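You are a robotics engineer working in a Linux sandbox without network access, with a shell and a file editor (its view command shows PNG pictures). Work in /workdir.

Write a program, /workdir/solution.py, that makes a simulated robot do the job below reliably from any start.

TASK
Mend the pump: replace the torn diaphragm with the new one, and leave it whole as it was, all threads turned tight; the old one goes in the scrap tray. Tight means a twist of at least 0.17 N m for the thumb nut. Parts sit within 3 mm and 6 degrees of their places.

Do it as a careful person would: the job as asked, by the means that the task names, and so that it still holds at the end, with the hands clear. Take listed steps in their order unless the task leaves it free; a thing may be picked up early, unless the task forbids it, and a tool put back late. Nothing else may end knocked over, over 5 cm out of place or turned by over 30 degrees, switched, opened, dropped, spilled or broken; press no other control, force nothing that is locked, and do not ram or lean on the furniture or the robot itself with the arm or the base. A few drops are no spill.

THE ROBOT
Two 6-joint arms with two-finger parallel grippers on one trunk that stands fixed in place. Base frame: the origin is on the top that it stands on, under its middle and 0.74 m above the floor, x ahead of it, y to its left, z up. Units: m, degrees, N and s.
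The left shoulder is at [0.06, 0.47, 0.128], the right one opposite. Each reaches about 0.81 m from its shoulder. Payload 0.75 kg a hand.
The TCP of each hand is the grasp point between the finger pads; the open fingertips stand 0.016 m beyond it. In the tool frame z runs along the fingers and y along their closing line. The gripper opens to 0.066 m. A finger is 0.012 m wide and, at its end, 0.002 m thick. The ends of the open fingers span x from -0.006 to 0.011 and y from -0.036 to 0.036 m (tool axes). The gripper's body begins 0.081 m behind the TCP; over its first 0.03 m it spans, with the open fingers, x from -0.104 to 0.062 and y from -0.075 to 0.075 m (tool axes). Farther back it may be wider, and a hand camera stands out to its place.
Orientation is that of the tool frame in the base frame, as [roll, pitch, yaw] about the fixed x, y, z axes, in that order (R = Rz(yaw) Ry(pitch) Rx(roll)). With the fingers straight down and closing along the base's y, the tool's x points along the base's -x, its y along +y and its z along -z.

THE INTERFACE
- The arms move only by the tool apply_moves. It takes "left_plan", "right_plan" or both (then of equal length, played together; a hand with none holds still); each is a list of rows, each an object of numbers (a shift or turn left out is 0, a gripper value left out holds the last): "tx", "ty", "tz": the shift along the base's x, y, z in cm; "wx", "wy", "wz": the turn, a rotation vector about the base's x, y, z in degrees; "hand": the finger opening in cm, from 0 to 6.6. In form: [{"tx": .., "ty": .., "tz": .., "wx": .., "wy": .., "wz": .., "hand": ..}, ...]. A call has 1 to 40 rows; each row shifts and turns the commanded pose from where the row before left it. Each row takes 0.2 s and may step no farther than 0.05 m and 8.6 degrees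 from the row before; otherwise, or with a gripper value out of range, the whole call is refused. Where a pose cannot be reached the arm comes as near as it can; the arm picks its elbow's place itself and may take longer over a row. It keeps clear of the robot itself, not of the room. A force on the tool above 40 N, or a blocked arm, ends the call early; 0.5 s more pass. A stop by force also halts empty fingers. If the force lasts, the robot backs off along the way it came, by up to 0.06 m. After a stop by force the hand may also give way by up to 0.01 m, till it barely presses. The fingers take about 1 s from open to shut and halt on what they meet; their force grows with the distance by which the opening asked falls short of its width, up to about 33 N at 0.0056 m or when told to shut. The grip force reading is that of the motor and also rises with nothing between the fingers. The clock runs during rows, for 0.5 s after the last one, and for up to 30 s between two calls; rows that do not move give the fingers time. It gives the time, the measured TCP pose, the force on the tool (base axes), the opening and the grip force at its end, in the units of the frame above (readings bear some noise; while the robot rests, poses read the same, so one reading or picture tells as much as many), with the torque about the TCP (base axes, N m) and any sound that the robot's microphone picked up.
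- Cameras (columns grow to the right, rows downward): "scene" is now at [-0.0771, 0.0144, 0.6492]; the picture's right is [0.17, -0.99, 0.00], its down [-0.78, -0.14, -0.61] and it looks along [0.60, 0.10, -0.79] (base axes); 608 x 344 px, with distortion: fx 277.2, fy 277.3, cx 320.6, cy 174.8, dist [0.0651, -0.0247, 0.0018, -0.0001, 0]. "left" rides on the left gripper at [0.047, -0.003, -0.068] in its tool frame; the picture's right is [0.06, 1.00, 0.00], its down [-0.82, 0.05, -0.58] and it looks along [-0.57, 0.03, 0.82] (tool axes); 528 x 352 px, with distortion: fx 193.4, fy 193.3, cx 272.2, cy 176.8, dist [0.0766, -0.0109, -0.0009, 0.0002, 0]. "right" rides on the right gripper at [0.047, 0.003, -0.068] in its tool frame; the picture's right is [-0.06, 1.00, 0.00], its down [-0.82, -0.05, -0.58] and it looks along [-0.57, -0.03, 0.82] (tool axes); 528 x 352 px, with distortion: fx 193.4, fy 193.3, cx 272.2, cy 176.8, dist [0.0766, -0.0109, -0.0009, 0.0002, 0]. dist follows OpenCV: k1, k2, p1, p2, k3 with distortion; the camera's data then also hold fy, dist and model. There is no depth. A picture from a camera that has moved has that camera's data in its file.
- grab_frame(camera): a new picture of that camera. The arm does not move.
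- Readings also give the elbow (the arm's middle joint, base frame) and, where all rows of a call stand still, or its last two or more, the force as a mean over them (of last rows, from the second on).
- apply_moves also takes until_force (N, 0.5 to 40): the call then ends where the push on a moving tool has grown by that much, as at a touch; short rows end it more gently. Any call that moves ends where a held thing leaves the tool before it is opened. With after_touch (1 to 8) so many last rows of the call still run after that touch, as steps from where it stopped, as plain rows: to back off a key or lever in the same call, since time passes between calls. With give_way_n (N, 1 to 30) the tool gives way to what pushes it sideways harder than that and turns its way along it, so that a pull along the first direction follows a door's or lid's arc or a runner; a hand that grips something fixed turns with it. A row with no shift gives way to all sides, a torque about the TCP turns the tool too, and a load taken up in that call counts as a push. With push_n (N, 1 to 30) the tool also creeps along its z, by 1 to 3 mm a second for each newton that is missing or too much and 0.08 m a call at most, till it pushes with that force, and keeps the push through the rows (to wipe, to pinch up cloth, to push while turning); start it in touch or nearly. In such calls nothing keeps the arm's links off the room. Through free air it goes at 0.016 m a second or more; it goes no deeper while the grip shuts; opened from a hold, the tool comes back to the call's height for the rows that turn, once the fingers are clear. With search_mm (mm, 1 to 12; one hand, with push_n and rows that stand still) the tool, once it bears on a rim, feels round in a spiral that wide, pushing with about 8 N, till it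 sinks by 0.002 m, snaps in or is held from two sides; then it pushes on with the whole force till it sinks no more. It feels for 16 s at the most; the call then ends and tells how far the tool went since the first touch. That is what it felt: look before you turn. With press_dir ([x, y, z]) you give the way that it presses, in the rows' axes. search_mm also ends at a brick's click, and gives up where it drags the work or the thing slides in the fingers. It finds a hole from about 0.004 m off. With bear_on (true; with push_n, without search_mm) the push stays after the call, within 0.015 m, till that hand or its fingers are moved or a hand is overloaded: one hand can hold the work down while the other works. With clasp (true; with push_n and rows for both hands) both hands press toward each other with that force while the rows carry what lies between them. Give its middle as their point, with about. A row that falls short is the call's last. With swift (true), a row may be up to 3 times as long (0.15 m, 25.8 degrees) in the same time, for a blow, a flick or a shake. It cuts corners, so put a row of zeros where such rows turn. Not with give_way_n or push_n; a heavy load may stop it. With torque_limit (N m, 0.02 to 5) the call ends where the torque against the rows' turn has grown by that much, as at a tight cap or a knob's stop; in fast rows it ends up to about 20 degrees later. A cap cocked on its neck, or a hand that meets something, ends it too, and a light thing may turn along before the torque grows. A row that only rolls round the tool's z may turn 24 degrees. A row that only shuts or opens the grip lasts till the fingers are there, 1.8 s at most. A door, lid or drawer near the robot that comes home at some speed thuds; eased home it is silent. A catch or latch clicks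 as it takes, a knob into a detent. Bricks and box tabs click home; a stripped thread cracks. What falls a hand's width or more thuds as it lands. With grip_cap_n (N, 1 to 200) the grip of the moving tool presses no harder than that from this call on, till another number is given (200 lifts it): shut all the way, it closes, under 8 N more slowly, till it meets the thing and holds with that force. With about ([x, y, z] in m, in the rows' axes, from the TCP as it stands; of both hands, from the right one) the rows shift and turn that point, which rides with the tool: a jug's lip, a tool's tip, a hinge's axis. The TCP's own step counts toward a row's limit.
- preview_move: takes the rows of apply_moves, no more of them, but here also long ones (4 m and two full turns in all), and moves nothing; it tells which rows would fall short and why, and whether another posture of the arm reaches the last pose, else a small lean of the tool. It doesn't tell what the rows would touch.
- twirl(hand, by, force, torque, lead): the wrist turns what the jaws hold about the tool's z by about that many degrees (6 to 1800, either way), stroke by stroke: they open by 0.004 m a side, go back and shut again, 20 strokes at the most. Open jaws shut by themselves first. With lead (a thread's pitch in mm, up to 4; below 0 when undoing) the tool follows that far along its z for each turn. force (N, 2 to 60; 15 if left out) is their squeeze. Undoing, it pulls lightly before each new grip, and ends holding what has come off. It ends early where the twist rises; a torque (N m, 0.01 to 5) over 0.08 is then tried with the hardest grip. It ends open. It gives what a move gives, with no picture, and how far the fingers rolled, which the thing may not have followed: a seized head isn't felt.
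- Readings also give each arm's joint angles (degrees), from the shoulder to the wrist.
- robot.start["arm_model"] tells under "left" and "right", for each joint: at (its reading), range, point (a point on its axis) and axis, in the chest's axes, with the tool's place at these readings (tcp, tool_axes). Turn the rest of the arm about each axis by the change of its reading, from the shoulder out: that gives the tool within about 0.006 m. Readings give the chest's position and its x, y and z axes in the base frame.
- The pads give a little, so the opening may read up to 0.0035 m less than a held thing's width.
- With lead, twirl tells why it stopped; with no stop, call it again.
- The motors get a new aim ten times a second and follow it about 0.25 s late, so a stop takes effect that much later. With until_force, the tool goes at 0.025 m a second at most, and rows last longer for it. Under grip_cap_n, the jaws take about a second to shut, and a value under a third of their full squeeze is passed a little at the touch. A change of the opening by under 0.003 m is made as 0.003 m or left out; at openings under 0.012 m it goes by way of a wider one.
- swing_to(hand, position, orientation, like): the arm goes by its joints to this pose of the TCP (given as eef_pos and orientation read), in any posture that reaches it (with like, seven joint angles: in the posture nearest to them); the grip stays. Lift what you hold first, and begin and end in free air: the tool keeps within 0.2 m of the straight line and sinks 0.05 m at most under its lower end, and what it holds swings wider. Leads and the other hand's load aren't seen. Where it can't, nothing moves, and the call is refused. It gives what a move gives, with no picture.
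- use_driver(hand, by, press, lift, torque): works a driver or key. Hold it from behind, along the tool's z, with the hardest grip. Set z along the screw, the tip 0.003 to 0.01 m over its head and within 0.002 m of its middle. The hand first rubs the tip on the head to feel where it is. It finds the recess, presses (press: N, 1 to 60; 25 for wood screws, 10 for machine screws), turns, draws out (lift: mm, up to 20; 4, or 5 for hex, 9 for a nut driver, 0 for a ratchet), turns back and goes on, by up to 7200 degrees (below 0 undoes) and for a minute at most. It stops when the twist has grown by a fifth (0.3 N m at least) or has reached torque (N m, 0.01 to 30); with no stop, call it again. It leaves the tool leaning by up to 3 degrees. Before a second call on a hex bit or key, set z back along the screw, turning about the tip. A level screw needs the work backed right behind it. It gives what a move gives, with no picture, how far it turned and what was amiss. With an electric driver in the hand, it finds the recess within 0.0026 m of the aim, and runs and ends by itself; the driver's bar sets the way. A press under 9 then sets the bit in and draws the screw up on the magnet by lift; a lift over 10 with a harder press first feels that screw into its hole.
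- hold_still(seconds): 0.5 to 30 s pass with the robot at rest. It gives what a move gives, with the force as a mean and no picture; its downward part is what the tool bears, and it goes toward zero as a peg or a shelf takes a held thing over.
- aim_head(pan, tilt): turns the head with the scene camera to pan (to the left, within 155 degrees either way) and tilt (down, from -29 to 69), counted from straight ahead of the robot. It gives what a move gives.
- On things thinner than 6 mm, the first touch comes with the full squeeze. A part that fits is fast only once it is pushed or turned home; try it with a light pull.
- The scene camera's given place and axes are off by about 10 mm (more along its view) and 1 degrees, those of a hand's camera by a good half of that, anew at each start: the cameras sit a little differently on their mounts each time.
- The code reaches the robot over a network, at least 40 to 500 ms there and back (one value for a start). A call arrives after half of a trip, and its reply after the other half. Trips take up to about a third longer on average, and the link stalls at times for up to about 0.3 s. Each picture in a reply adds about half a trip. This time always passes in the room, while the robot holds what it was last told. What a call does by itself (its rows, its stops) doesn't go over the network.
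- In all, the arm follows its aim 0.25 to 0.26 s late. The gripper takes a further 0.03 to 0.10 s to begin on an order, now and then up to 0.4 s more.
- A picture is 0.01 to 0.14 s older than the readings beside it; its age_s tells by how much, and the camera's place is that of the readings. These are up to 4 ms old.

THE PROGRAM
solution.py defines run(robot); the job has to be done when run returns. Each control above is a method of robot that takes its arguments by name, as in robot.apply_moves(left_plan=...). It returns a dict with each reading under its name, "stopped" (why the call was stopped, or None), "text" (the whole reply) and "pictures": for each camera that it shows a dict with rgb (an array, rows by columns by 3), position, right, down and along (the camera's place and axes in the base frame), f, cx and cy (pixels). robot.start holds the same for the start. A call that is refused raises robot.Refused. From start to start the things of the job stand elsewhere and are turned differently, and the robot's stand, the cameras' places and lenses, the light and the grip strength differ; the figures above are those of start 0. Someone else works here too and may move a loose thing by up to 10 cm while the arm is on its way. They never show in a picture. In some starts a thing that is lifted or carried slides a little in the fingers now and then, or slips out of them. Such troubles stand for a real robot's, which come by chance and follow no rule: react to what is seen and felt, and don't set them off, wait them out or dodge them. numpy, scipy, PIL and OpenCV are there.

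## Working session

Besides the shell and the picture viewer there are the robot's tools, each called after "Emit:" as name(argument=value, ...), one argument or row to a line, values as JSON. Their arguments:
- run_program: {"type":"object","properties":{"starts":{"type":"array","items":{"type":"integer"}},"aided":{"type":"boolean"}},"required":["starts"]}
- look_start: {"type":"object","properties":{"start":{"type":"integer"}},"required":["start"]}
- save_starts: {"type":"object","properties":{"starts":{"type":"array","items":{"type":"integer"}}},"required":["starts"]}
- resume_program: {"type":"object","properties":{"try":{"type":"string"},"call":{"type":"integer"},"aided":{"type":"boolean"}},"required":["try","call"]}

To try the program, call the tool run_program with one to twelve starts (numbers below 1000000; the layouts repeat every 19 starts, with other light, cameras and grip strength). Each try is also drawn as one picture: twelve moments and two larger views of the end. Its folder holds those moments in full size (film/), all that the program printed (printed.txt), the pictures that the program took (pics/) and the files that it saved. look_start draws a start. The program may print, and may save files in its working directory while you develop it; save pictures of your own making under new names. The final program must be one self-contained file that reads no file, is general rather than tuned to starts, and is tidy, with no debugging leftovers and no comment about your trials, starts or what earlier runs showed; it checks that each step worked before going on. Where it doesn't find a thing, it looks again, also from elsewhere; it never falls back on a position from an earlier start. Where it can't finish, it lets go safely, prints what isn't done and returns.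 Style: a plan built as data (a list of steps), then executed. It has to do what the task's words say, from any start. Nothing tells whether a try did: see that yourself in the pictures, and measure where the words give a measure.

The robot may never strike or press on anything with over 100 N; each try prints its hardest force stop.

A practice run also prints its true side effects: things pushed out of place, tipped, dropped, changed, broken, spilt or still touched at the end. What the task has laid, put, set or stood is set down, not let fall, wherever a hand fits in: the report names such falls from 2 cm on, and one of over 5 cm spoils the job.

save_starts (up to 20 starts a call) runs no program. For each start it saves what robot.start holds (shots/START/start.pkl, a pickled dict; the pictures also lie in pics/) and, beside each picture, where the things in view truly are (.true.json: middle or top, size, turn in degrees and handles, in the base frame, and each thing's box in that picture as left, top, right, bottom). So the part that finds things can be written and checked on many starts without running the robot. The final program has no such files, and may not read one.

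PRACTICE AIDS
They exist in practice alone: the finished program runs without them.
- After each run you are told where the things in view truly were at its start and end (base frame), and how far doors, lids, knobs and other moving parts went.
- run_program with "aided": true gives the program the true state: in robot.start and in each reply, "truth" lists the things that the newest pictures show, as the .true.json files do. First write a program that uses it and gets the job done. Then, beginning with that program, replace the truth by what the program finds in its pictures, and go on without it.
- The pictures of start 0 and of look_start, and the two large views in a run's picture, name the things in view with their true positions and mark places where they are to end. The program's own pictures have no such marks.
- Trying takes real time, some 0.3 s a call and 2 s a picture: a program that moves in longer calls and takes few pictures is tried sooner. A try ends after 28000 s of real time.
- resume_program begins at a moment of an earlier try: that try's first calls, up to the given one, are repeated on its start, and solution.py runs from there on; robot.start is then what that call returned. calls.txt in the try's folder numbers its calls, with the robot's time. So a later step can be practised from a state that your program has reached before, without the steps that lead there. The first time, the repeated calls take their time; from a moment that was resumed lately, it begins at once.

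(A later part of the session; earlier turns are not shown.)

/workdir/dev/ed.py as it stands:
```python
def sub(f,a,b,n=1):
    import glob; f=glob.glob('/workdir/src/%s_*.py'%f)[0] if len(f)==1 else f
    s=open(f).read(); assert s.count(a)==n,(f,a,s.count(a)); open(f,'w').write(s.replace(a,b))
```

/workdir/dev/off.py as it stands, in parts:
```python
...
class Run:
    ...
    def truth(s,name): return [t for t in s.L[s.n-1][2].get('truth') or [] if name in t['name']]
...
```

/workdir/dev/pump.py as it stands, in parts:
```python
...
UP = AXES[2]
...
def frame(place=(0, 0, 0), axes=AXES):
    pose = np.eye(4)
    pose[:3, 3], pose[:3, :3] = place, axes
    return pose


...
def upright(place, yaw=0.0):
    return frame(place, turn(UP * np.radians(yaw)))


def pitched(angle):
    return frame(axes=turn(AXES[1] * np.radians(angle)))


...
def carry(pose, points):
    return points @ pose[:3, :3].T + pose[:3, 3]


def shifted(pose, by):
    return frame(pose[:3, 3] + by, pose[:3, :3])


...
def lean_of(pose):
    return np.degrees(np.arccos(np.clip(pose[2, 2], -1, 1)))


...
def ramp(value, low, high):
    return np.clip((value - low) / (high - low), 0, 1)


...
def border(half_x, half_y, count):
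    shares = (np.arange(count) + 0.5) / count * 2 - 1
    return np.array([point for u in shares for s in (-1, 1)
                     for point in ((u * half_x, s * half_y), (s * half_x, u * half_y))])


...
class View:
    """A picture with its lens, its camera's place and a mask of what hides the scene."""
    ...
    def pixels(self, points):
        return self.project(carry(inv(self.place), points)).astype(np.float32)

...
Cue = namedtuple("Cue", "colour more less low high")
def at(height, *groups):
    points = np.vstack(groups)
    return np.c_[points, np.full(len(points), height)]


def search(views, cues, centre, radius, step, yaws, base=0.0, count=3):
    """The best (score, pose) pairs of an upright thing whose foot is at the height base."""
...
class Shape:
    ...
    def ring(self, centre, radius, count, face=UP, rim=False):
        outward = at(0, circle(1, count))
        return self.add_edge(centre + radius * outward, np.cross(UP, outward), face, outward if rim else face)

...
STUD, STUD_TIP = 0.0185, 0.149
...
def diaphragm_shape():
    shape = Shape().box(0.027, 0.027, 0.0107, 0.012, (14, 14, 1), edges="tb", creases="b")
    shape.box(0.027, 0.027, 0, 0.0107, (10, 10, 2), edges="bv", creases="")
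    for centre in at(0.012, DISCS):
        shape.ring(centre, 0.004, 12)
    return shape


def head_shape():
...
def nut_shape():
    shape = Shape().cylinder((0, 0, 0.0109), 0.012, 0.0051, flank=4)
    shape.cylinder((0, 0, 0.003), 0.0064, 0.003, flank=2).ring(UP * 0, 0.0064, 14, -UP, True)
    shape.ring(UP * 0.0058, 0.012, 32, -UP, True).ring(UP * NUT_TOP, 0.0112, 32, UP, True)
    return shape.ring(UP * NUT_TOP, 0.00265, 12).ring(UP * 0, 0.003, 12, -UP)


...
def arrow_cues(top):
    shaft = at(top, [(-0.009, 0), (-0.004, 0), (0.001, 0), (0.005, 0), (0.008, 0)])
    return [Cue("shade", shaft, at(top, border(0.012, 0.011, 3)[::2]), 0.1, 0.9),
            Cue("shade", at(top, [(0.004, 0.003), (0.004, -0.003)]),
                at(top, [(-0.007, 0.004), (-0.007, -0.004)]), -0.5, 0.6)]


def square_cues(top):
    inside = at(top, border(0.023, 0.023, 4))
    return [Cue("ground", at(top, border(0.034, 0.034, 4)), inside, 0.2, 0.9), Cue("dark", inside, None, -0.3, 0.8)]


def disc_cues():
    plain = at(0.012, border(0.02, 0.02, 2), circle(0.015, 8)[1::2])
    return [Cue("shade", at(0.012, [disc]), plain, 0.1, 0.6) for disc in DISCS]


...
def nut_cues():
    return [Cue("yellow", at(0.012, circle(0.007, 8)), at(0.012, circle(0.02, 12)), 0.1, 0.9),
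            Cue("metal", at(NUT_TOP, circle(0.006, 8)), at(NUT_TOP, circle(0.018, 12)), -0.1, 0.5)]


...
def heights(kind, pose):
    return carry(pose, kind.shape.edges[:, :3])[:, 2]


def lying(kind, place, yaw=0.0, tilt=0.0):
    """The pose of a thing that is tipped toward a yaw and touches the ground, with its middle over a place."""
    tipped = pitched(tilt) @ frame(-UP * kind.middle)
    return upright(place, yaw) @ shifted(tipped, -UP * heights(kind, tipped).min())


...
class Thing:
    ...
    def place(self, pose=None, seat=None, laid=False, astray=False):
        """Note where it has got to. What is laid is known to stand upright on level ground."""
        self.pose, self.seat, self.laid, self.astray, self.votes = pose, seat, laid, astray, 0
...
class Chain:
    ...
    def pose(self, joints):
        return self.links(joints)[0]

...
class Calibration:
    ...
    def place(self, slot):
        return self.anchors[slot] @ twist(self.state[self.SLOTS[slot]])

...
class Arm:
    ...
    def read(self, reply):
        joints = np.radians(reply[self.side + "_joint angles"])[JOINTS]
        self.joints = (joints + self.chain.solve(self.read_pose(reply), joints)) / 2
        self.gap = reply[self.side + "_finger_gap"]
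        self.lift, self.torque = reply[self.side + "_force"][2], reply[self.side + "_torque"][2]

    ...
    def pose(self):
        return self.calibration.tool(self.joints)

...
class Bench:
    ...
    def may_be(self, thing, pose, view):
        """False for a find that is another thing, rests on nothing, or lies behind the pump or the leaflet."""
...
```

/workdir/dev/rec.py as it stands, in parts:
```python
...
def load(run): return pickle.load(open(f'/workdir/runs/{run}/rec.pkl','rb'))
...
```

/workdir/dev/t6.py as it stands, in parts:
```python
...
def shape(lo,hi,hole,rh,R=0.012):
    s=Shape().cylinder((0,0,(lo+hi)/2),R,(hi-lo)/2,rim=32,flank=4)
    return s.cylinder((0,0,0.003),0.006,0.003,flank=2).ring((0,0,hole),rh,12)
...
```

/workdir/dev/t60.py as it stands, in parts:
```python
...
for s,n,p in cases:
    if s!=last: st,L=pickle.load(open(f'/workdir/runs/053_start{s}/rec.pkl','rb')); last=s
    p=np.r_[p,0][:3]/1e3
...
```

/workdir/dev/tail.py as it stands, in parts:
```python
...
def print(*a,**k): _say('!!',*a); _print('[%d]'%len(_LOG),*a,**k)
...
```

View /tmp/m.png

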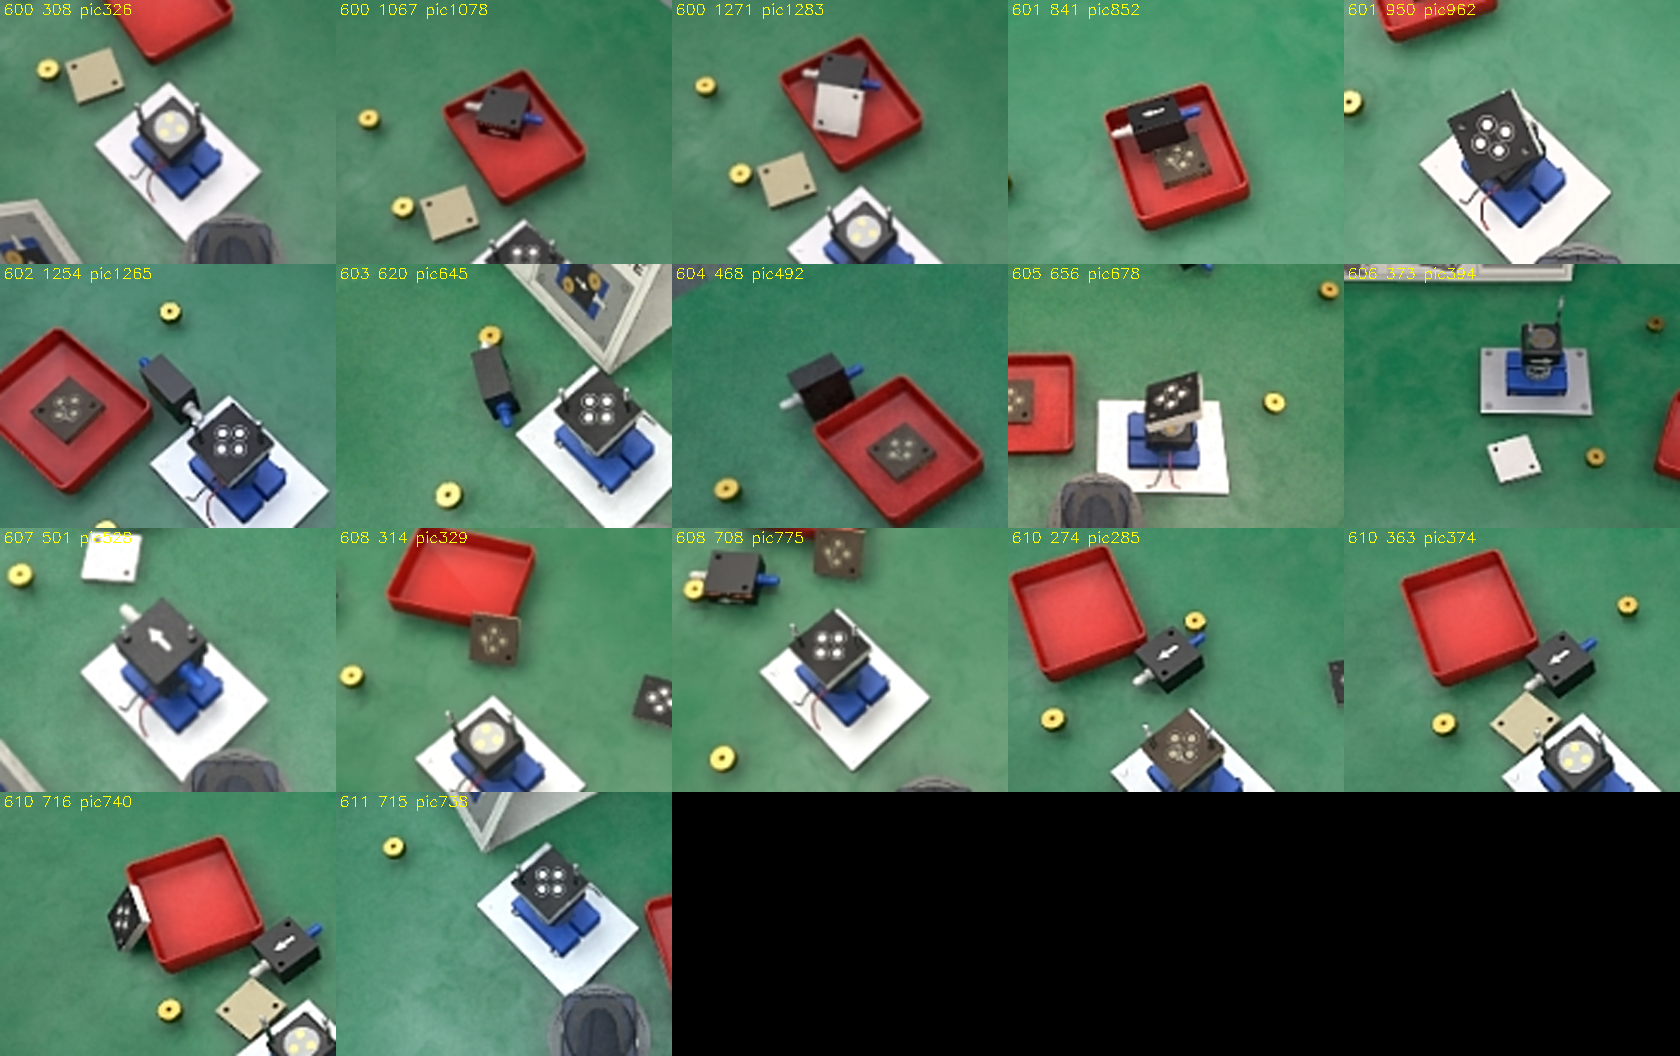

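```bash
cd /workdir/dev && python - <<'E'
import pickle,glob,re,numpy as np,os
np.set_printoptions(precision=0,suppress=True,linewidth=200)
for f in sorted(glob.glob('/workdir/runs/0[345]*/printed.txt')):
    d=os.path.dirname(f); hits=re.findall(r'\[(\d+)\].*the (head|torn diaphragm|new diaphragm) slipped',open(f).read())
    if not hits or not os.path.exists(d+'/rec.pkl'): continue
    s,L=pickle.load(open(d+'/rec.pkl','rb'))
    for n,w in hits:
        n=int(n); m,k,r=L[n-1]; side='left' if 'left_plan' in k else 'right'
        prev=next(x for a,b,x in L[n-2::-1] if isinstance(x,dict) and side+'_eef_pos' in x)
        g=next(x for a,b,x in L[n-2::-1] if 'grip_cap_n' in b)
        print(d[-12:],w[:4],'grip',np.array(g[side+'_eef_pos'])*1e3,'from',np.array(prev[side+'_eef_pos'])*1e3,'to',np.array(r[side+'_eef_pos'])*1e3,'dt %.1f..%.1f'%(prev['time_s']-g['time_s'],r['time_s']-g['time_s']),(r['stopped'] or '')[:50])
E
cd /workdir; for r in runs/053_* runs/050_*; do grep -B1 -H "seated \(head\|.*diaphragm\)" $r/trace.txt | grep -v "^--" | sed 's/runs.//; s/.trace.txt//' | paste - - | awk '{print $1,$2,$4,$(NF-6),$(NF-5),$(NF-4),$(NF-3)}' ; done | awk '{q=substr($3,2)+0; if (q<0.75) print}' | head -90
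```

```text
/030_start23 torn grip [ 193. -131.  115.] from [ 193. -131.  115.] to [ 194. -131.  148.] dt 0.0..2.5 stopped in row 9 (right hand): the held thing left
/031_start23 torn grip [284.  -3.  19.] from [283.  -2.  93.] to [267.  30. 190.] dt 3.7..8.2 stopped in row 14 (left hand): the held thing left
032_start100 head grip [303. 456.  26.] from [303. 458.  65.] to [312. 459. 166.] dt 1.8..5.0 stopped in row 6 (left hand): the held thing left 
032_start109 torn grip [ 240. -163.   20.] from [ 240. -163.   20.] to [ 240. -162.   60.] dt 0.0..3.2 stopped in row 6 (right hand): the held thing left
039_start112 head grip [363. -70. 135.] from [363. -70. 191.] to [ 276. -133.  315.] dt 4.3..9.1 stopped in row 8 (right hand): the held thing left
040_start112 torn grip [363. -69. 116.] from [ 261. -307.   78.] to [ 255. -307.   34.] dt 16.7..19.7 stopped in row 6 (right hand): the held thing left
040_start112 torn grip [ 262. -310.   22.] from [ 262. -310.   22.] to [ 264. -311.   63.] dt 0.0..1.7 stopped in row 6 (right hand): the held thing left
040_start112 new  grip [ 269. -167.   19.] from [ 269. -167.   19.] to [ 270. -167.   60.] dt 0.0..2.0 stopped in row 5 (right hand): the held thing left
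040_start129 torn grip [127.  68. 115.] from [224.  78. 198.] to [293. 103. 141.] dt 8.8..11.6 stopped in row 6 (left hand): the held thing left 
041_start128 torn grip [160. -77.  19.] from [160. -77.  19.] to [161. -76.  60.] dt 0.0..2.5 stopped in row 6 (right hand): the held thing left
041_start134 torn grip [156.  90. 119.] from [156.  90. 119.] to [157.  90. 166.] dt 0.0..3.1 stopped in row 13 (left hand): the held thing left
041_start135 head grip [159.  99. 133.] from [159.  99. 133.] to [160.  97. 167.] dt 0.0..2.8 stopped in row 10 (left hand): the held thing left
041_start142 torn grip [142.  80. 115.] from [142.  80. 115.] to [141.  81. 167.] dt 0.0..3.7 stopped in row 14 (left hand): the held thing left
043_start212 torn grip [204. -60.  17.] from [204. -60.  17.] to [205. -60.  55.] dt 0.0..2.0 stopped in row 6 (right hand): the held thing left
044_start228 new  grip [225.  -0.  17.] from [225.  -0.  17.] to [225.  -2.  59.] dt 0.0..1.9 stopped in row 6 (left hand): the held thing left 
044_start232 torn grip [130.  -2.  21.] from [ 64. -28. 203.] to [133. 116.  82.] dt 7.8..12.5 stopped in row 15 (left hand): the held thing left
044_start308 new  grip [427. -54.  21.] from [ -55. -196.  247.] to [-155. -267.   58.] dt 42.0..46.0 stopped in row 13 (right hand): the held thing lef
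047_start412 torn grip [124.  59. 117.] from [124.  59. 117.] to [124.  59. 181.] dt 0.0..4.7 stopped in row 17 (left hand): the held thing left
047_start413 new  grip [197. 287.  18.] from [197. 287.  18.] to [198. 287.  58.] dt 0.0..1.6 stopped in row 5 (left hand): the held thing left 
047_start413 head grip [248. 184.  23.] from [248. 184.  23.] to [248. 184.  65.] dt 0.0..1.9 stopped in row 6 (left hand): the held thing left 
050_start420 head grip [345. 427.  25.] from [345. 427.  25.] to [347. 426.  68.] dt 0.0..2.4 stopped in row 6 (left hand): the held thing left 
050_start423 torn grip [232. -68.  18.] from [232. -66.  54.] to [ 181. -143.  180.] dt 1.9..5.5 stopped in row 9 (right hand): the held thing left
050_start427 head grip [139.  80. 138.] from [139.  80. 138.] to [139.  79. 186.] dt 0.0..3.1 stopped in row 13 (left hand): the held thing left
050_start427 new  grip [228. 164.  18.] from [228. 163.  58.] to [238. 148. 150.] dt 1.8..5.8 stopped in row 9 (left hand): the held thing left 
050_start428 head grip [151.  95. 136.] from [151.  95. 136.] to [151.  95. 177.] dt 0.0..3.1 stopped in row 12 (left hand): the held thing left
053_start601 head grip [125.  65. 140.] from [125.  65. 140.] to [125.  64. 173.] dt 0.0..2.5 stopped in row 9 (left hand): the held thing left 
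053_start602 head grip [124.  61. 136.] from [124.  60. 191.] to [126.  61. 211.] dt 4.0..6.6 stopped in row 4 (left hand): the held thing left 
053_start602 head grip [395. 262.  26.] from [395. 262.  26.] to [397. 262.  64.] dt 0.0..1.6 stopped in row 6 (left hand): the held thing left 
053_start602 new  grip [340. 343.  19.] from [124.  59. 258.] to [331. 238. 145.] dt 19.1..23.6 stopped in row 15 (left hand): the held thing left
053_start604 new  grip [123. -55.  17.] from [124. -56.  56.] to [125. -55. 143.] dt 2.0..5.3 stopped in row 6 (left hand): the held thing left 
053_start605 head grip [ 88. -80. 139.] from [ 88. -80. 139.] to [ 88. -80. 168.] dt 0.0..2.3 stopped in row 8 (right hand): the held thing left
053_start608 new  grip [241. -74.  15.] from [157. 101. 140.] to [157. 101. 135.] dt 27.6..28.8 stopped in row 3 (left hand): the held thing left 
053_start610 new  grip [223.   7.  16.] from [222.   8.  58.] to [223.   6. 123.] dt 1.7..4.1 stopped in row 5 (left hand): the held thing left 
053_start600- 279 q0.71 torn diaphragm True [
053_start600- 312 q0.30 053_start600: 312 seated torn
053_start600- 314 q0.32 053_start600: 314 seated torn
053_start600- 316 q0.43 053_start600: 316 seated torn
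053_start600- 371 q0.33 053_start600: 371 seated torn
053_start600- 373 q0.40 053_start600: 373 seated torn
053_start600- 375 q0.44 053_start600: 375 seated torn
053_start600- 430 q0.32 053_start600: 430 seated torn
053_start600- 432 q0.36 053_start600: 432 seated torn
053_start600- 434 q0.44 053_start600: 434 seated torn
053_start600- 627 q0.44 -0.2] 053_start600: 627 seated
053_start600- 629 q0.38 0.1] 053_start600: 629 seated
053_start600- 631 q0.45 -0.1] 053_start600: 631 seated
053_start600- 696 q0.34 ] 053_start600: 696 seated
053_start600- 698 q0.26 0.4] 053_start600: 698 seated
053_start600- 700 q0.24 -0.1] 053_start600: 700 seated
053_start600- 887 q0.33 053_start600: 887 seated new
053_start600- 889 q0.34 053_start600: 889 seated new
053_start600- 891 q0.44 053_start600: 891 seated new
053_start600-1022 fit#262 [ seated head True [
053_start600-1045 fit#266 [-0. seated head True [
053_start600-1244 fit#337 [-0.3 new diaphragm True [
053_start602- 979 q0.38 053_start602: 979 seated new
053_start602- 981 q0.41 053_start602: 981 seated new
053_start602- 983 q0.47 053_start602: 983 seated new
053_start602-1104 fit#212 [-0.1 new diaphragm True [
053_start602-1149 fit#223 [-0.1 seated head True [
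053_start602-1208 fit#236 [ seated head True [
053_start602-1231 fit#240 [ seated head True [
053_start603- 624 q0.42 -0.6] 053_start603: 624 seated
053_start603- 626 q0.40 -0.1] 053_start603: 626 seated
053_start603- 628 q0.40 -0.2] 053_start603: 628 seated
053_start604- 472 q0.41 -0.3] 053_start604: 472 seated
053_start604- 474 q0.37 0.4] 053_start604: 474 seated
053_start604- 476 q0.45 0.1] 053_start604: 476 seated
053_start604- 547 q0.41 0.2] 053_start604: 547 seated
053_start604- 549 q0.35 0.1] 053_start604: 549 seated
053_start604- 551 q0.43 0.5] 053_start604: 551 seated
053_start604- 619 q0.37 -0.4] 053_start604: 619 seated
053_start604- 621 q0.36 0.2] 053_start604: 621 seated
053_start604- 623 q0.47 0.3] 053_start604: 623 seated
053_start605- 661 q0.52 053_start605: 661 seated new
053_start605- 663 q0.39 053_start605: 663 seated new
053_start605- 665 q0.35 053_start605: 665 seated new
053_start605- 729 q0.43 053_start605: 729 seated new
053_start605- 731 q0.40 053_start605: 731 seated new
053_start605- 733 q0.35 053_start605: 733 seated new
053_start605- 804 q0.51 053_start605: 804 seated new
053_start605- 806 q0.42 053_start605: 806 seated new
053_start605- 808 q0.37 053_start605: 808 seated new
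053_start606- 378 q0.38 053_start606: 378 seated new
053_start606- 380 q0.47 053_start606: 380 seated new
053_start606- 382 q0.29 053_start606: 382 seated new
053_start606- 439 q0.33 053_start606: 439 seated new
053_start606- 441 q0.42 053_start606: 441 seated new
053_start606- 443 q0.28 053_start606: 443 seated new
053_start606- 500 q0.46 053_start606: 500 seated new
053_start606- 502 q0.39 053_start606: 502 seated new
053_start606- 504 q0.28 053_start606: 504 seated new
053_start607- 416 q0.39 053_start607: 416 seated new
053_start607- 418 q0.44 053_start607: 418 seated new
053_start607- 420 q0.53 new diaphragm True [
053_start607- 501 q0.49 seated head False [
053_start607- 505 q0.44 -0.2] 053_start607: 505 seated
053_start607- 507 q0.45 -0.1] 053_start607: 507 seated
053_start607- 509 q0.48 0.4] 053_start607: 509 seated
053_start607- 580 q0.43 -0.3] 053_start607: 580 seated
053_start607- 582 q0.40 -0.1] 053_start607: 582 seated
053_start607- 584 q0.44 0.1] 053_start607: 584 seated
053_start607- 648 q0.46 -0.2] 053_start607: 648 seated
053_start607- 650 q0.45 -0.1] 053_start607: 650 seated
053_start607- 652 q0.45 ] 053_start607: 652 seated
053_start608- 634 q0.51 -0.4] 053_start608: 634 seated
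053_start608- 636 q0.42 0.7] 053_start608: 636 seated
053_start608- 638 q0.43 -0.2] 053_start608: 638 seated
053_start608- 708 q0.56 seated head True [
053_start608- 731 q0.52 seated head True [
053_start608- 754 q0.48 -0.1] 053_start608: 754 seated
053_start608- 756 q0.41 -0.2] 053_start608: 756 seated
053_start608- 758 q0.41 -0.4] 053_start608: 758 seated
053_start608- 829 q0.45 -0.4] 053_start608: 829 seated
053_start608- 831 q0.44 ] 053_start608: 831 seated
053_start608- 833 q0.44 -0.2] 053_start608: 833 seated
053_start608- 895 q0.49 -0.2] 053_start608: 895 seated
053_start608- 897 q0.44 ] 053_start608: 897 seated
053_start608- 899 q0.44 -0.3] 053_start608: 899 seated
053_start610- 639 q0.30 053_start610: 639 seated new
053_start610- 641 q0.29 053_start610: 641 seated new
053_start610- 643 q0.41 053_start610: 643 seated new
053_start610- 720 q0.33 053_start610: 720 seated new
```

```bash
cd /workdir/dev && cat off.py; echo -----; cat t56.py; echo ----; cat ed.py; python - <<'E'
import pickle
s,L=pickle.load(open('/workdir/runs/053_start602/rec.pkl','rb'))
for n,k,r in L[1254:]:
    if n=='grab_frame' and any(t['name']=='valve head' for t in r.get('truth') or []): print([t for t in r['truth'] if t['name']=='valve head']); break
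E
```

```text
# offline access to a run's pictures with the present code
import os,pickle,numpy as np,cv2; os.environ['REPLAY']='1'
exec(compile(open('/workdir/dev/pump.py').read()+open('/workdir/dev/tail.py').read(),'sol','exec'))
class Run:
    def __init__(s,run):
        d=f'/workdir/runs/{run}/'; s.start,s.L=pickle.load(open(d+'rec.pkl','rb')); s.snaps,s.free=pickle.load(open(d+'snaps.pkl','rb')); s.Refused=KeyError
        s.job=Job(s); s.job.free=s.free; s.looks=sorted(n for k,n in s.snaps if k=='look')
    def grab_frame(s,camera): return s.L[s.n-1][2]
    def at(s,n):
        s.n=n; _restore(s.job,s.snaps['look',n]); arm=s.job.arms[s.L[n-1][1]['camera']=='right']; return arm,arm.look()
    def truth(s,name): return [t for t in s.L[s.n-1][2].get('truth') or [] if name in t['name']]
def draw(view,shape,pose,covers=(),z=4,img=None,col=(255,0,255)):
    img=cv2.resize(view.picture['rgb'][...,::-1],None,fx=z,fy=z,interpolation=cv2.INTER_CUBIC) if img is None else img
    for p in visible_edges(view,shape,pose,covers)[1]: cv2.circle(img,tuple(np.rint((p+.5)*z-.5).astype(int).tolist()),1,col,-1)
    return img
def crop(img,c,r,z=4):
    x,y=np.rint(np.array(c)*z).astype(int); return cv2.getRectSubPix(img,(2*r*z,2*r*z),(float(x),float(y)))
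def grid(ims,cols,name):
    ims=ims+[ims[0]*0]*(-len(ims)%cols); cv2.imwrite('/workdir/pics/'+name,np.vstack([np.hstack(ims[i:i+cols]) for i in range(0,len(ims),cols)]))
def flush():
    _print('\n'.join(_OUT)); _OUT.clear()
print=_print
-----
from off import *
import sys,glob
np.set_printoptions(precision=1)
for name in sys.argv[1:]:
    R=Run(name); side=R.snaps['look',R.looks[-1]]['fitter']; i=int(side=='right'); ch=Chain(R.start,side)
    sw=[n+1 for n,(a,k,r) in enumerate(R.L) if a=='swing_to' and k['hand']==side]
    rows=[]
    for n in R.looks:
        s=R.snaps['look',n]['arms'][i]
        if R.L[n-1][1]['camera']==side and s['command'] is not None:
            q=s['joints']; rows.append(np.r_[n,apart(ch.pose(s['command']-s['way']*Friction.LAG),ch.pose(q))*np.r_[[1e3]*3,[57.3]*3]])
    rows=np.array(rows); print(name,side,'swings',sw)
    for part in np.array_split(rows,10): print('   ',int(part[0,0]),np.median(part[:,1:],0))
----
def sub(f,a,b,n=1):
    import glob; f=glob.glob('/workdir/src/%s_*.py'%f)[0] if len(f)==1 else f
    s=open(f).read(); assert s.count(a)==n,(f,a,s.count(a)); open(f,'w').write(s.replace(a,b))
[{'name': 'valve head', 'centre': [0.206, 0.133, 0.027], 'size': [0.098, 0.054, 0.028], 'yaw': -136.0, 'tilt': 90, 'foot_top_z': [0.0, 0.054]}]
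```

```bash
cd /workdir/dev && cat > t61.py <<'E'
import pickle,numpy as np,cv2,sys
from pump import *
cases=[(600,1067,1207,(350,106,18)),(602,1254,1418,(206,133,27)),(603,620,693,(194,157,27)),(604,468,684,(438,251,27)),(608,708,963,(245,215,14))]
tiles=[]
for s,n,e,p in cases:
    st,L=pickle.load(open(f'/workdir/runs/053_start{s}/rec.pkl','rb')); p=np.array(p)/1e3; got=[]
    for i,(m,k,r) in enumerate(L):
        if n<=i<e and m=='grab_frame' and k['camera']!='scene':
            tr=[t for t in r.get('truth') or [] if t['name']=='valve head']
            if tr: p=np.array(tr[0]['centre'])
            pic=r['pictures'][k['camera']]; v=View(pic); x,y=v.pixels(p[None])[0].astype(int); d=np.linalg.norm(v.place[:3,3]-p)
            if 40<x<490 and 30<y<190 and all(np.linalg.norm(v.place[:3,3]-g[1])>0.05 for g in got): got.append((d,v.place[:3,3],i,pic,x,y))
    for d,_,i,pic,x,y in (sorted(got,key=lambda g:g[0])*5)[:5]:
        im=cv2.copyMakeBorder(pic['rgb'][...,::-1],100,100,100,100,cv2.BORDER_CONSTANT)[y+100-60:y+100+60,x+100-80:x+100+80]
        im=cv2.resize(im,(320,240),interpolation=cv2.INTER_CUBIC); cv2.putText(im,f'{s} {i+1}',(3,14),0,0.5,(0,255,255),1); tiles.append(im)
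tiles+=[tiles[0]*0]*(-len(tiles)%5)
cv2.imwrite('/tmp/m.png',np.vstack([np.hstack(tiles[i:i+5]) for i in range(0,len(tiles),5)]))
E
python t61.py
```

```text
(no output)
```

View /tmp/m.png

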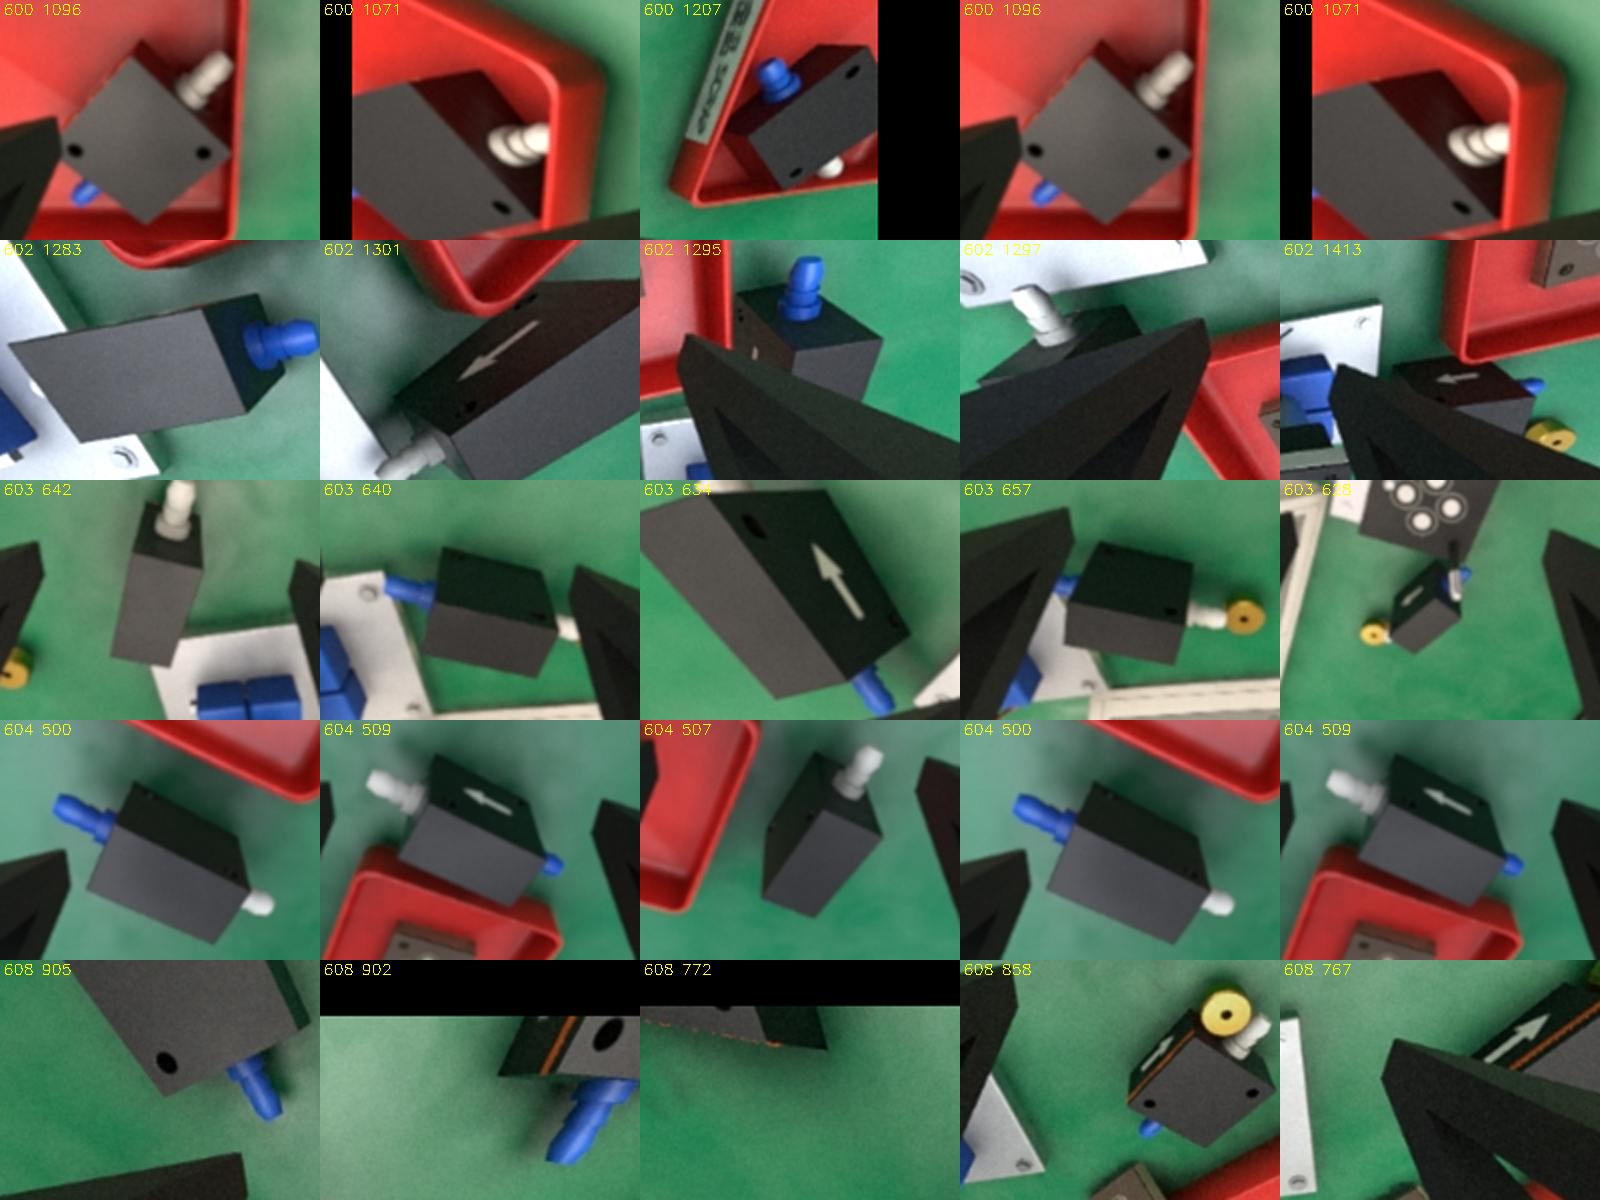

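```bash
cd /workdir && python - <<'E'
import glob,re,numpy as np,collections
Q=collections.defaultdict(list)
for f in glob.glob('runs/04[3-9]*/trace.txt')+glob.glob('runs/05*/trace.txt'):
    T=open(f).read().split('\n')
    for a,b in zip(T,T[1:]):
        m=re.search(r'seated (head|\w+ diaphragm|\w+ nut) (True|False)',b); q=re.search(r' q(\d\.\d+)',a)
        if m and q: Q[m[1].split()[-1],m[2]].append((float(q[1]),f[5:17],b.split()[0]))
for k,v in sorted(Q.items()):
    v.sort(); print(k,len(v),v[:7] if k[1]=='True' else v[-5:])
E
```

```text
('diaphragm', 'False') 50 [(0.46, '053_start606', '500'), (0.47, '053_start602', '983'), (0.47, '053_start606', '380'), (0.51, '053_start605', '804'), (0.52, '053_start605', '661')]
('diaphragm', 'True') 65 [(0.53, '053_start607', '420'), (0.71, '053_start600', '279'), (0.88, '053_start600', '1244'), (0.89, '046_start404', '387'), (0.89, '047_start418', '346'), (0.91, '043_start212', '482'), (0.91, '043_start219', '413')]
('head', 'False') 46 [(0.48, '053_start607', '509'), (0.48, '053_start608', '754'), (0.49, '053_start607', '501'), (0.49, '053_start608', '895'), (0.51, '053_start608', '634')]
('head', 'True') 66 [(0.52, '053_start608', '731'), (0.56, '053_start608', '708'), (0.77, '053_start601', '820'), (0.78, '043_start223', '444'), (0.78, '044_start224', '386'), (0.78, '053_start600', '763'), (0.79, '044_start231', '442')]
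('nut', 'False') 180 [(0.48, '048_start225', '616'), (0.48, '049_start3/t', '342'), (0.51, '049_start0/t', '157'), (0.52, '047_start231', '217'), (0.55, '048_start225', '431')]
('nut', 'True') 291 [(0.54, '049_start3/t', '310'), (0.6, '049_start0/t', '132'), (0.68, '050_start426', '657'), (0.71, '047_start414', '848'), (0.74, '049_start8/t', '382'), (0.75, '043_start223', '670'), (0.76, '050_start426', '448')]
```

```bash
cd /workdir && cp -r src src_051 && cd dev && python - <<'E'
from ed import sub
sub('d','''        shape.ring((side * STUD, side * STUD, 0.028), 0.0033, 12)
''','''        shape.ring((side * STUD, side * STUD, 0.028), 0.0033, 12).ring((side * STUD, side * STUD, 0), 0.0033, 12, -UP)
''')
sub('d','''def square_cues(top):
    inside = at(top, border(0.023, 0.023, 4))
    return [Cue("ground", at(top, border(0.034, 0.034, 4)), inside, 0.2, 0.9), Cue("dark", inside, None, -0.3, 0.8)]
''','''def square_cues(top, colour="dark"):
    inside = at(top, border(0.023, 0.023, 4))
    return [Cue("ground", at(top, border(0.034, 0.034, 4)), inside, 0.2, 0.9), Cue(colour, inside, None, -0.3, 0.8)]


def head_underside_cues():
    port = at(0.014, [(0.035, 0), (0.04, 0), (0.045, 0)])
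    return square_cues(0) + [Cue("dark", at(0, border(0.008, 0.002, 2)), None, 0.3, 1),
                             Cue("blue", port * (-1, 1, 1), None, -0.3, 0.7), Cue("white", port, None, -0.4, 0.5)]


def diaphragm_underside_cues():
    return square_cues(0, "pale") + [Cue("pale", at(0, border(0.011, 0.011, 3)), None, 0.2, 1)]
''')
sub('b','''                    red=ramp(red, 0.25, 0.5)''','''                    pale=(1 - green) * ramp(shade, -0.3, 0.2) * ramp(red, 0.4, 0.25) * ramp(blue, 0.3, 0.15),
                    red=ramp(red, 0.25, 0.5)''')
sub('d','''# grasps: the hand's yaws on it; tilts: the ways in which it can lie;
# middle: the height in it that the pads take; depth: how far that is beyond the TCP.
Kind = namedtuple("Kind", "shape cues yaws alike mark same grasps tilts width opening middle depth")
ANY_YAW = range(0, 360, 30)
NUT = Kind(nut_shape(), nut_cues(), [0], [0], bore_shown, ANY_YAW, ANY_YAW, [0, 45, 90, 180],
           0.023, 0.042, 0.011, 0.009)
DIAPHRAGM = Kind(diaphragm_shape(), disc_cues() + square_cues(0.012), range(0, 90, 10), [0, 90], holes_shown,
                 [0, 180], [0, 90, 180, 270], [0], 0.054, 0.066, 0.006, 0.013)
HEAD = Kind(head_shape(), arrow_cues(0.028) + square_cues(0.028), range(0, 360, 10), [0, 180], arrow_shown,
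            [0], [0, 180], [0], 0.054, 0.066, 0.014, 0.013)
''','''# grasps: the hand's yaws on it; tilts: the ways in which it can lie, tipped after one of its spins;
# middle: the height in it that the pads take; depth: how far that is beyond the TCP.
Kind = namedtuple("Kind", "shape cues underside yaws alike mark same grasps tilts spins width opening middle depth")
ANY_YAW, SQUARE = range(0, 360, 30), range(0, 360, 90)
NUT = Kind(nut_shape(), nut_cues(), None, [0], [0], bore_shown,
           ANY_YAW, ANY_YAW, [0, 45, 90, 180], [0, 180], 0.023, 0.042, 0.011, 0.009)
DIAPHRAGM = Kind(diaphragm_shape(), disc_cues() + square_cues(0.012), diaphragm_underside_cues(), range(0, 90, 10),
                 [0, 90], holes_shown, [0, 180], SQUARE, [0, 90, 180], SQUARE, 0.054, 0.066, 0.006, 0.013)
HEAD = Kind(head_shape(), arrow_cues(0.028) + square_cues(0.028), head_underside_cues(), range(0, 360, 10),
            [0, 180], arrow_shown, [0], SQUARE, [0, 90, 180], [90, 270], 0.054, 0.066, 0.014, 0.013)
''')
sub('d','''def lying(kind, place, yaw=0.0, tilt=0.0):
    """The pose of a thing that is tipped toward a yaw and touches the ground, with its middle over a place."""
    tipped = pitched(tilt) @ frame(-UP * kind.middle)
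    return upright(place, yaw) @ shifted(tipped, -UP * heights(kind, tipped).min())
''','''def lying(kind, place, yaw=0.0, tilt=0.0, spin=0.0):
    """The pose of a thing that is tipped toward a yaw and touches the ground, with its middle over a place."""
    tipped = pitched(tilt) @ upright(-UP * kind.middle, spin)
    return upright(place, yaw) @ shifted(tipped, -UP * heights(kind, tipped).min())


def search_tipped(view, kind, centre, radius, base=0.0):
    """Yields (score, pose) of likely finds of a flat part in any lie, by whichever of its two faces shows."""
    sight = view.place[:3, 3] - (*centre, base)
    lies = product((0, 25, 45, 65, 90, 115, 135, 155, 180), [0]) if kind is DIAPHRAGM else [
        (0, 0), (180, 0), *product((25, 90, 155), kind.spins)]
    for (tilt, spin), (face, cues) in product(lies, ((1, kind.cues), (-1, kind.underside))):
        lie = lying(kind, UP * 0, 0, tilt, spin)
        yaws = [yaw for yaw in range(0, 360, 10)
                if face * (upright(UP * 0, yaw) @ lie)[:3, 2] @ sight > 0.15 * np.linalg.norm(sight)]
        cues = [Cue(colour, *(p if p is None else np.rint(carry(lie, p) * 1000) / 1000 for p in (more, less)), *ends)
                for colour, more, less, *ends in cues]
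        if yaws:
            yield from ((score, pose @ lie) for score, pose in search([view], cues, centre, radius, 0.002, yaws, base))
''')
E
cd /workdir && cat src/[a-h]_*.py > dev/pump.py && cd dev && cat > t62.py <<'E'
from off import *
import sys,time
cases=[(600,308,487,'torn'),(600,1067,1207,'head'),(600,1271,1416,'new'),(601,841,914,'head'),(602,1254,1418,'head'),(603,620,693,'head'),(604,468,684,'head'),(606,373,558,'new'),(608,314,528,'torn'),(610,363,543,'torn'),(610,716,906,'new'),(611,715,841,'head')]
last=None
for s,a,b,w in cases[int(sys.argv[1])::2]:
    if s!=last: R=Run(f'053_start{s}'); last=s
    t=getattr(R.job,w); k=0; print('==',s,a,w)
    for n in R.looks:
        if not a<n<b: continue
        arm,v=R.at(n); tr=R.truth({'head':'valve head'}.get(w,w+' diaphragm'))
        if t.pose is None or arm.pose[2,3]>0.235: continue
        look=v.place[:3,3]+v.place[:3,2]*(v.place[2,3]/-v.place[2,2])*0.85
        t0=time.time(); H=sorted(search_tipped(v,t.kind,look[:2],0.14),key=lambda h:-h[0]); dt=time.time()-t0
        H=[h for h in H if R.job.may_be(t,h[1],v)][:4]
        print(n,'%.1fs'%dt,tr and (np.rint(np.array(tr[0]['centre'])*1e3),tr[0]['tilt']),*['| %.2f %s l%.0f'%(sc,np.rint(carry(P,UP*t.kind.middle)*1e3),lean_of(P)) for sc,P in H])
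        k+=1
        if k>=5: break
    _OUT.clear()
E
(python t62.py 0 > /tmp/a.log 2>&1 &  python t62.py 1 > /tmp/b.log 2>&1; wait); cat /tmp/a.log /tmp/b.log
```

```text
== 600 308 torn
314 0.6s [] | 0.97 [202. 158.  27.] l90 | 0.95 [198. 154.  17.] l155 | 0.94 [218. 154.  27.] l115 | 0.93 [192. 154.  23.] l135
316 0.6s [] | 1.01 [217. 164.   6.] l180 | 0.99 [213. 158.  17.] l155 | 0.97 [211. 156.  27.] l115 | 0.91 [211. 156.  27.] l90
319 0.6s [] | 1.01 [219. 166.   6.] l180 | 1.01 [221. 164.  17.] l155 | 0.99 [223. 164.  23.] l135 | 0.88 [225. 160.  27.] l115
321 0.6s [] | 1.01 [218. 165.   6.] l180 | 1.00 [218. 153.  27.] l90 | 1.00 [218. 145.  17.] l155 | 0.99 [114.   7.  17.] l155
323 0.6s [] | 1.00 [214. 169.  17.] l155 | 1.00 [216. 167.   6.] l180 | 1.00 [210. 171.  23.] l135 | 0.87 [212. 161.  27.] l115
Traceback (most recent call last):
  File "/workdir/dev/t62.py", line 18, in <module>
    _OUT.clear()
    ^^^^
NameError: name '_OUT' is not defined
== 600 1067 head
1071 0.6s [] | 0.73 [366. 180.  24.] l25 | 0.71 [382. 126.  27.] l90 | 0.70 [364. 138.  24.] l25 | 0.69 [366. 120.  24.] l155
1073 0.5s [] | 0.47 [375. 184.  27.] l90 | 0.41 [375. 184.  27.] l90 | 0.40 [597. 400.  24.] l155 | 0.39 [335. 198.  27.] l90
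1075 0.6s [] | 0.80 [363. 140.  27.] l90 | 0.78 [375. 158.  24.] l25 | 0.75 [349. 158.  27.] l90 | 0.71 [373. 162.  24.] l25
1088 0.6s [] | 0.60 [766. 132.  24.] l155 | 0.57 [776. 148.  14.] l180 | 0.56 [776. 194.  24.] l155 | 0.49 [742. 160.  24.] l155
1090 0.6s [] | 0.41 [593. 488.  24.] l155 | 0.39 [529. 548.  24.] l155 | 0.35 [593. 488.  24.] l155 | 0.34 [499. 540.  24.] l25
Traceback (most recent call last):
  File "/workdir/dev/t62.py", line 18, in <module>
    _OUT.clear()
    ^^^^
NameError: name '_OUT' is not defined
```

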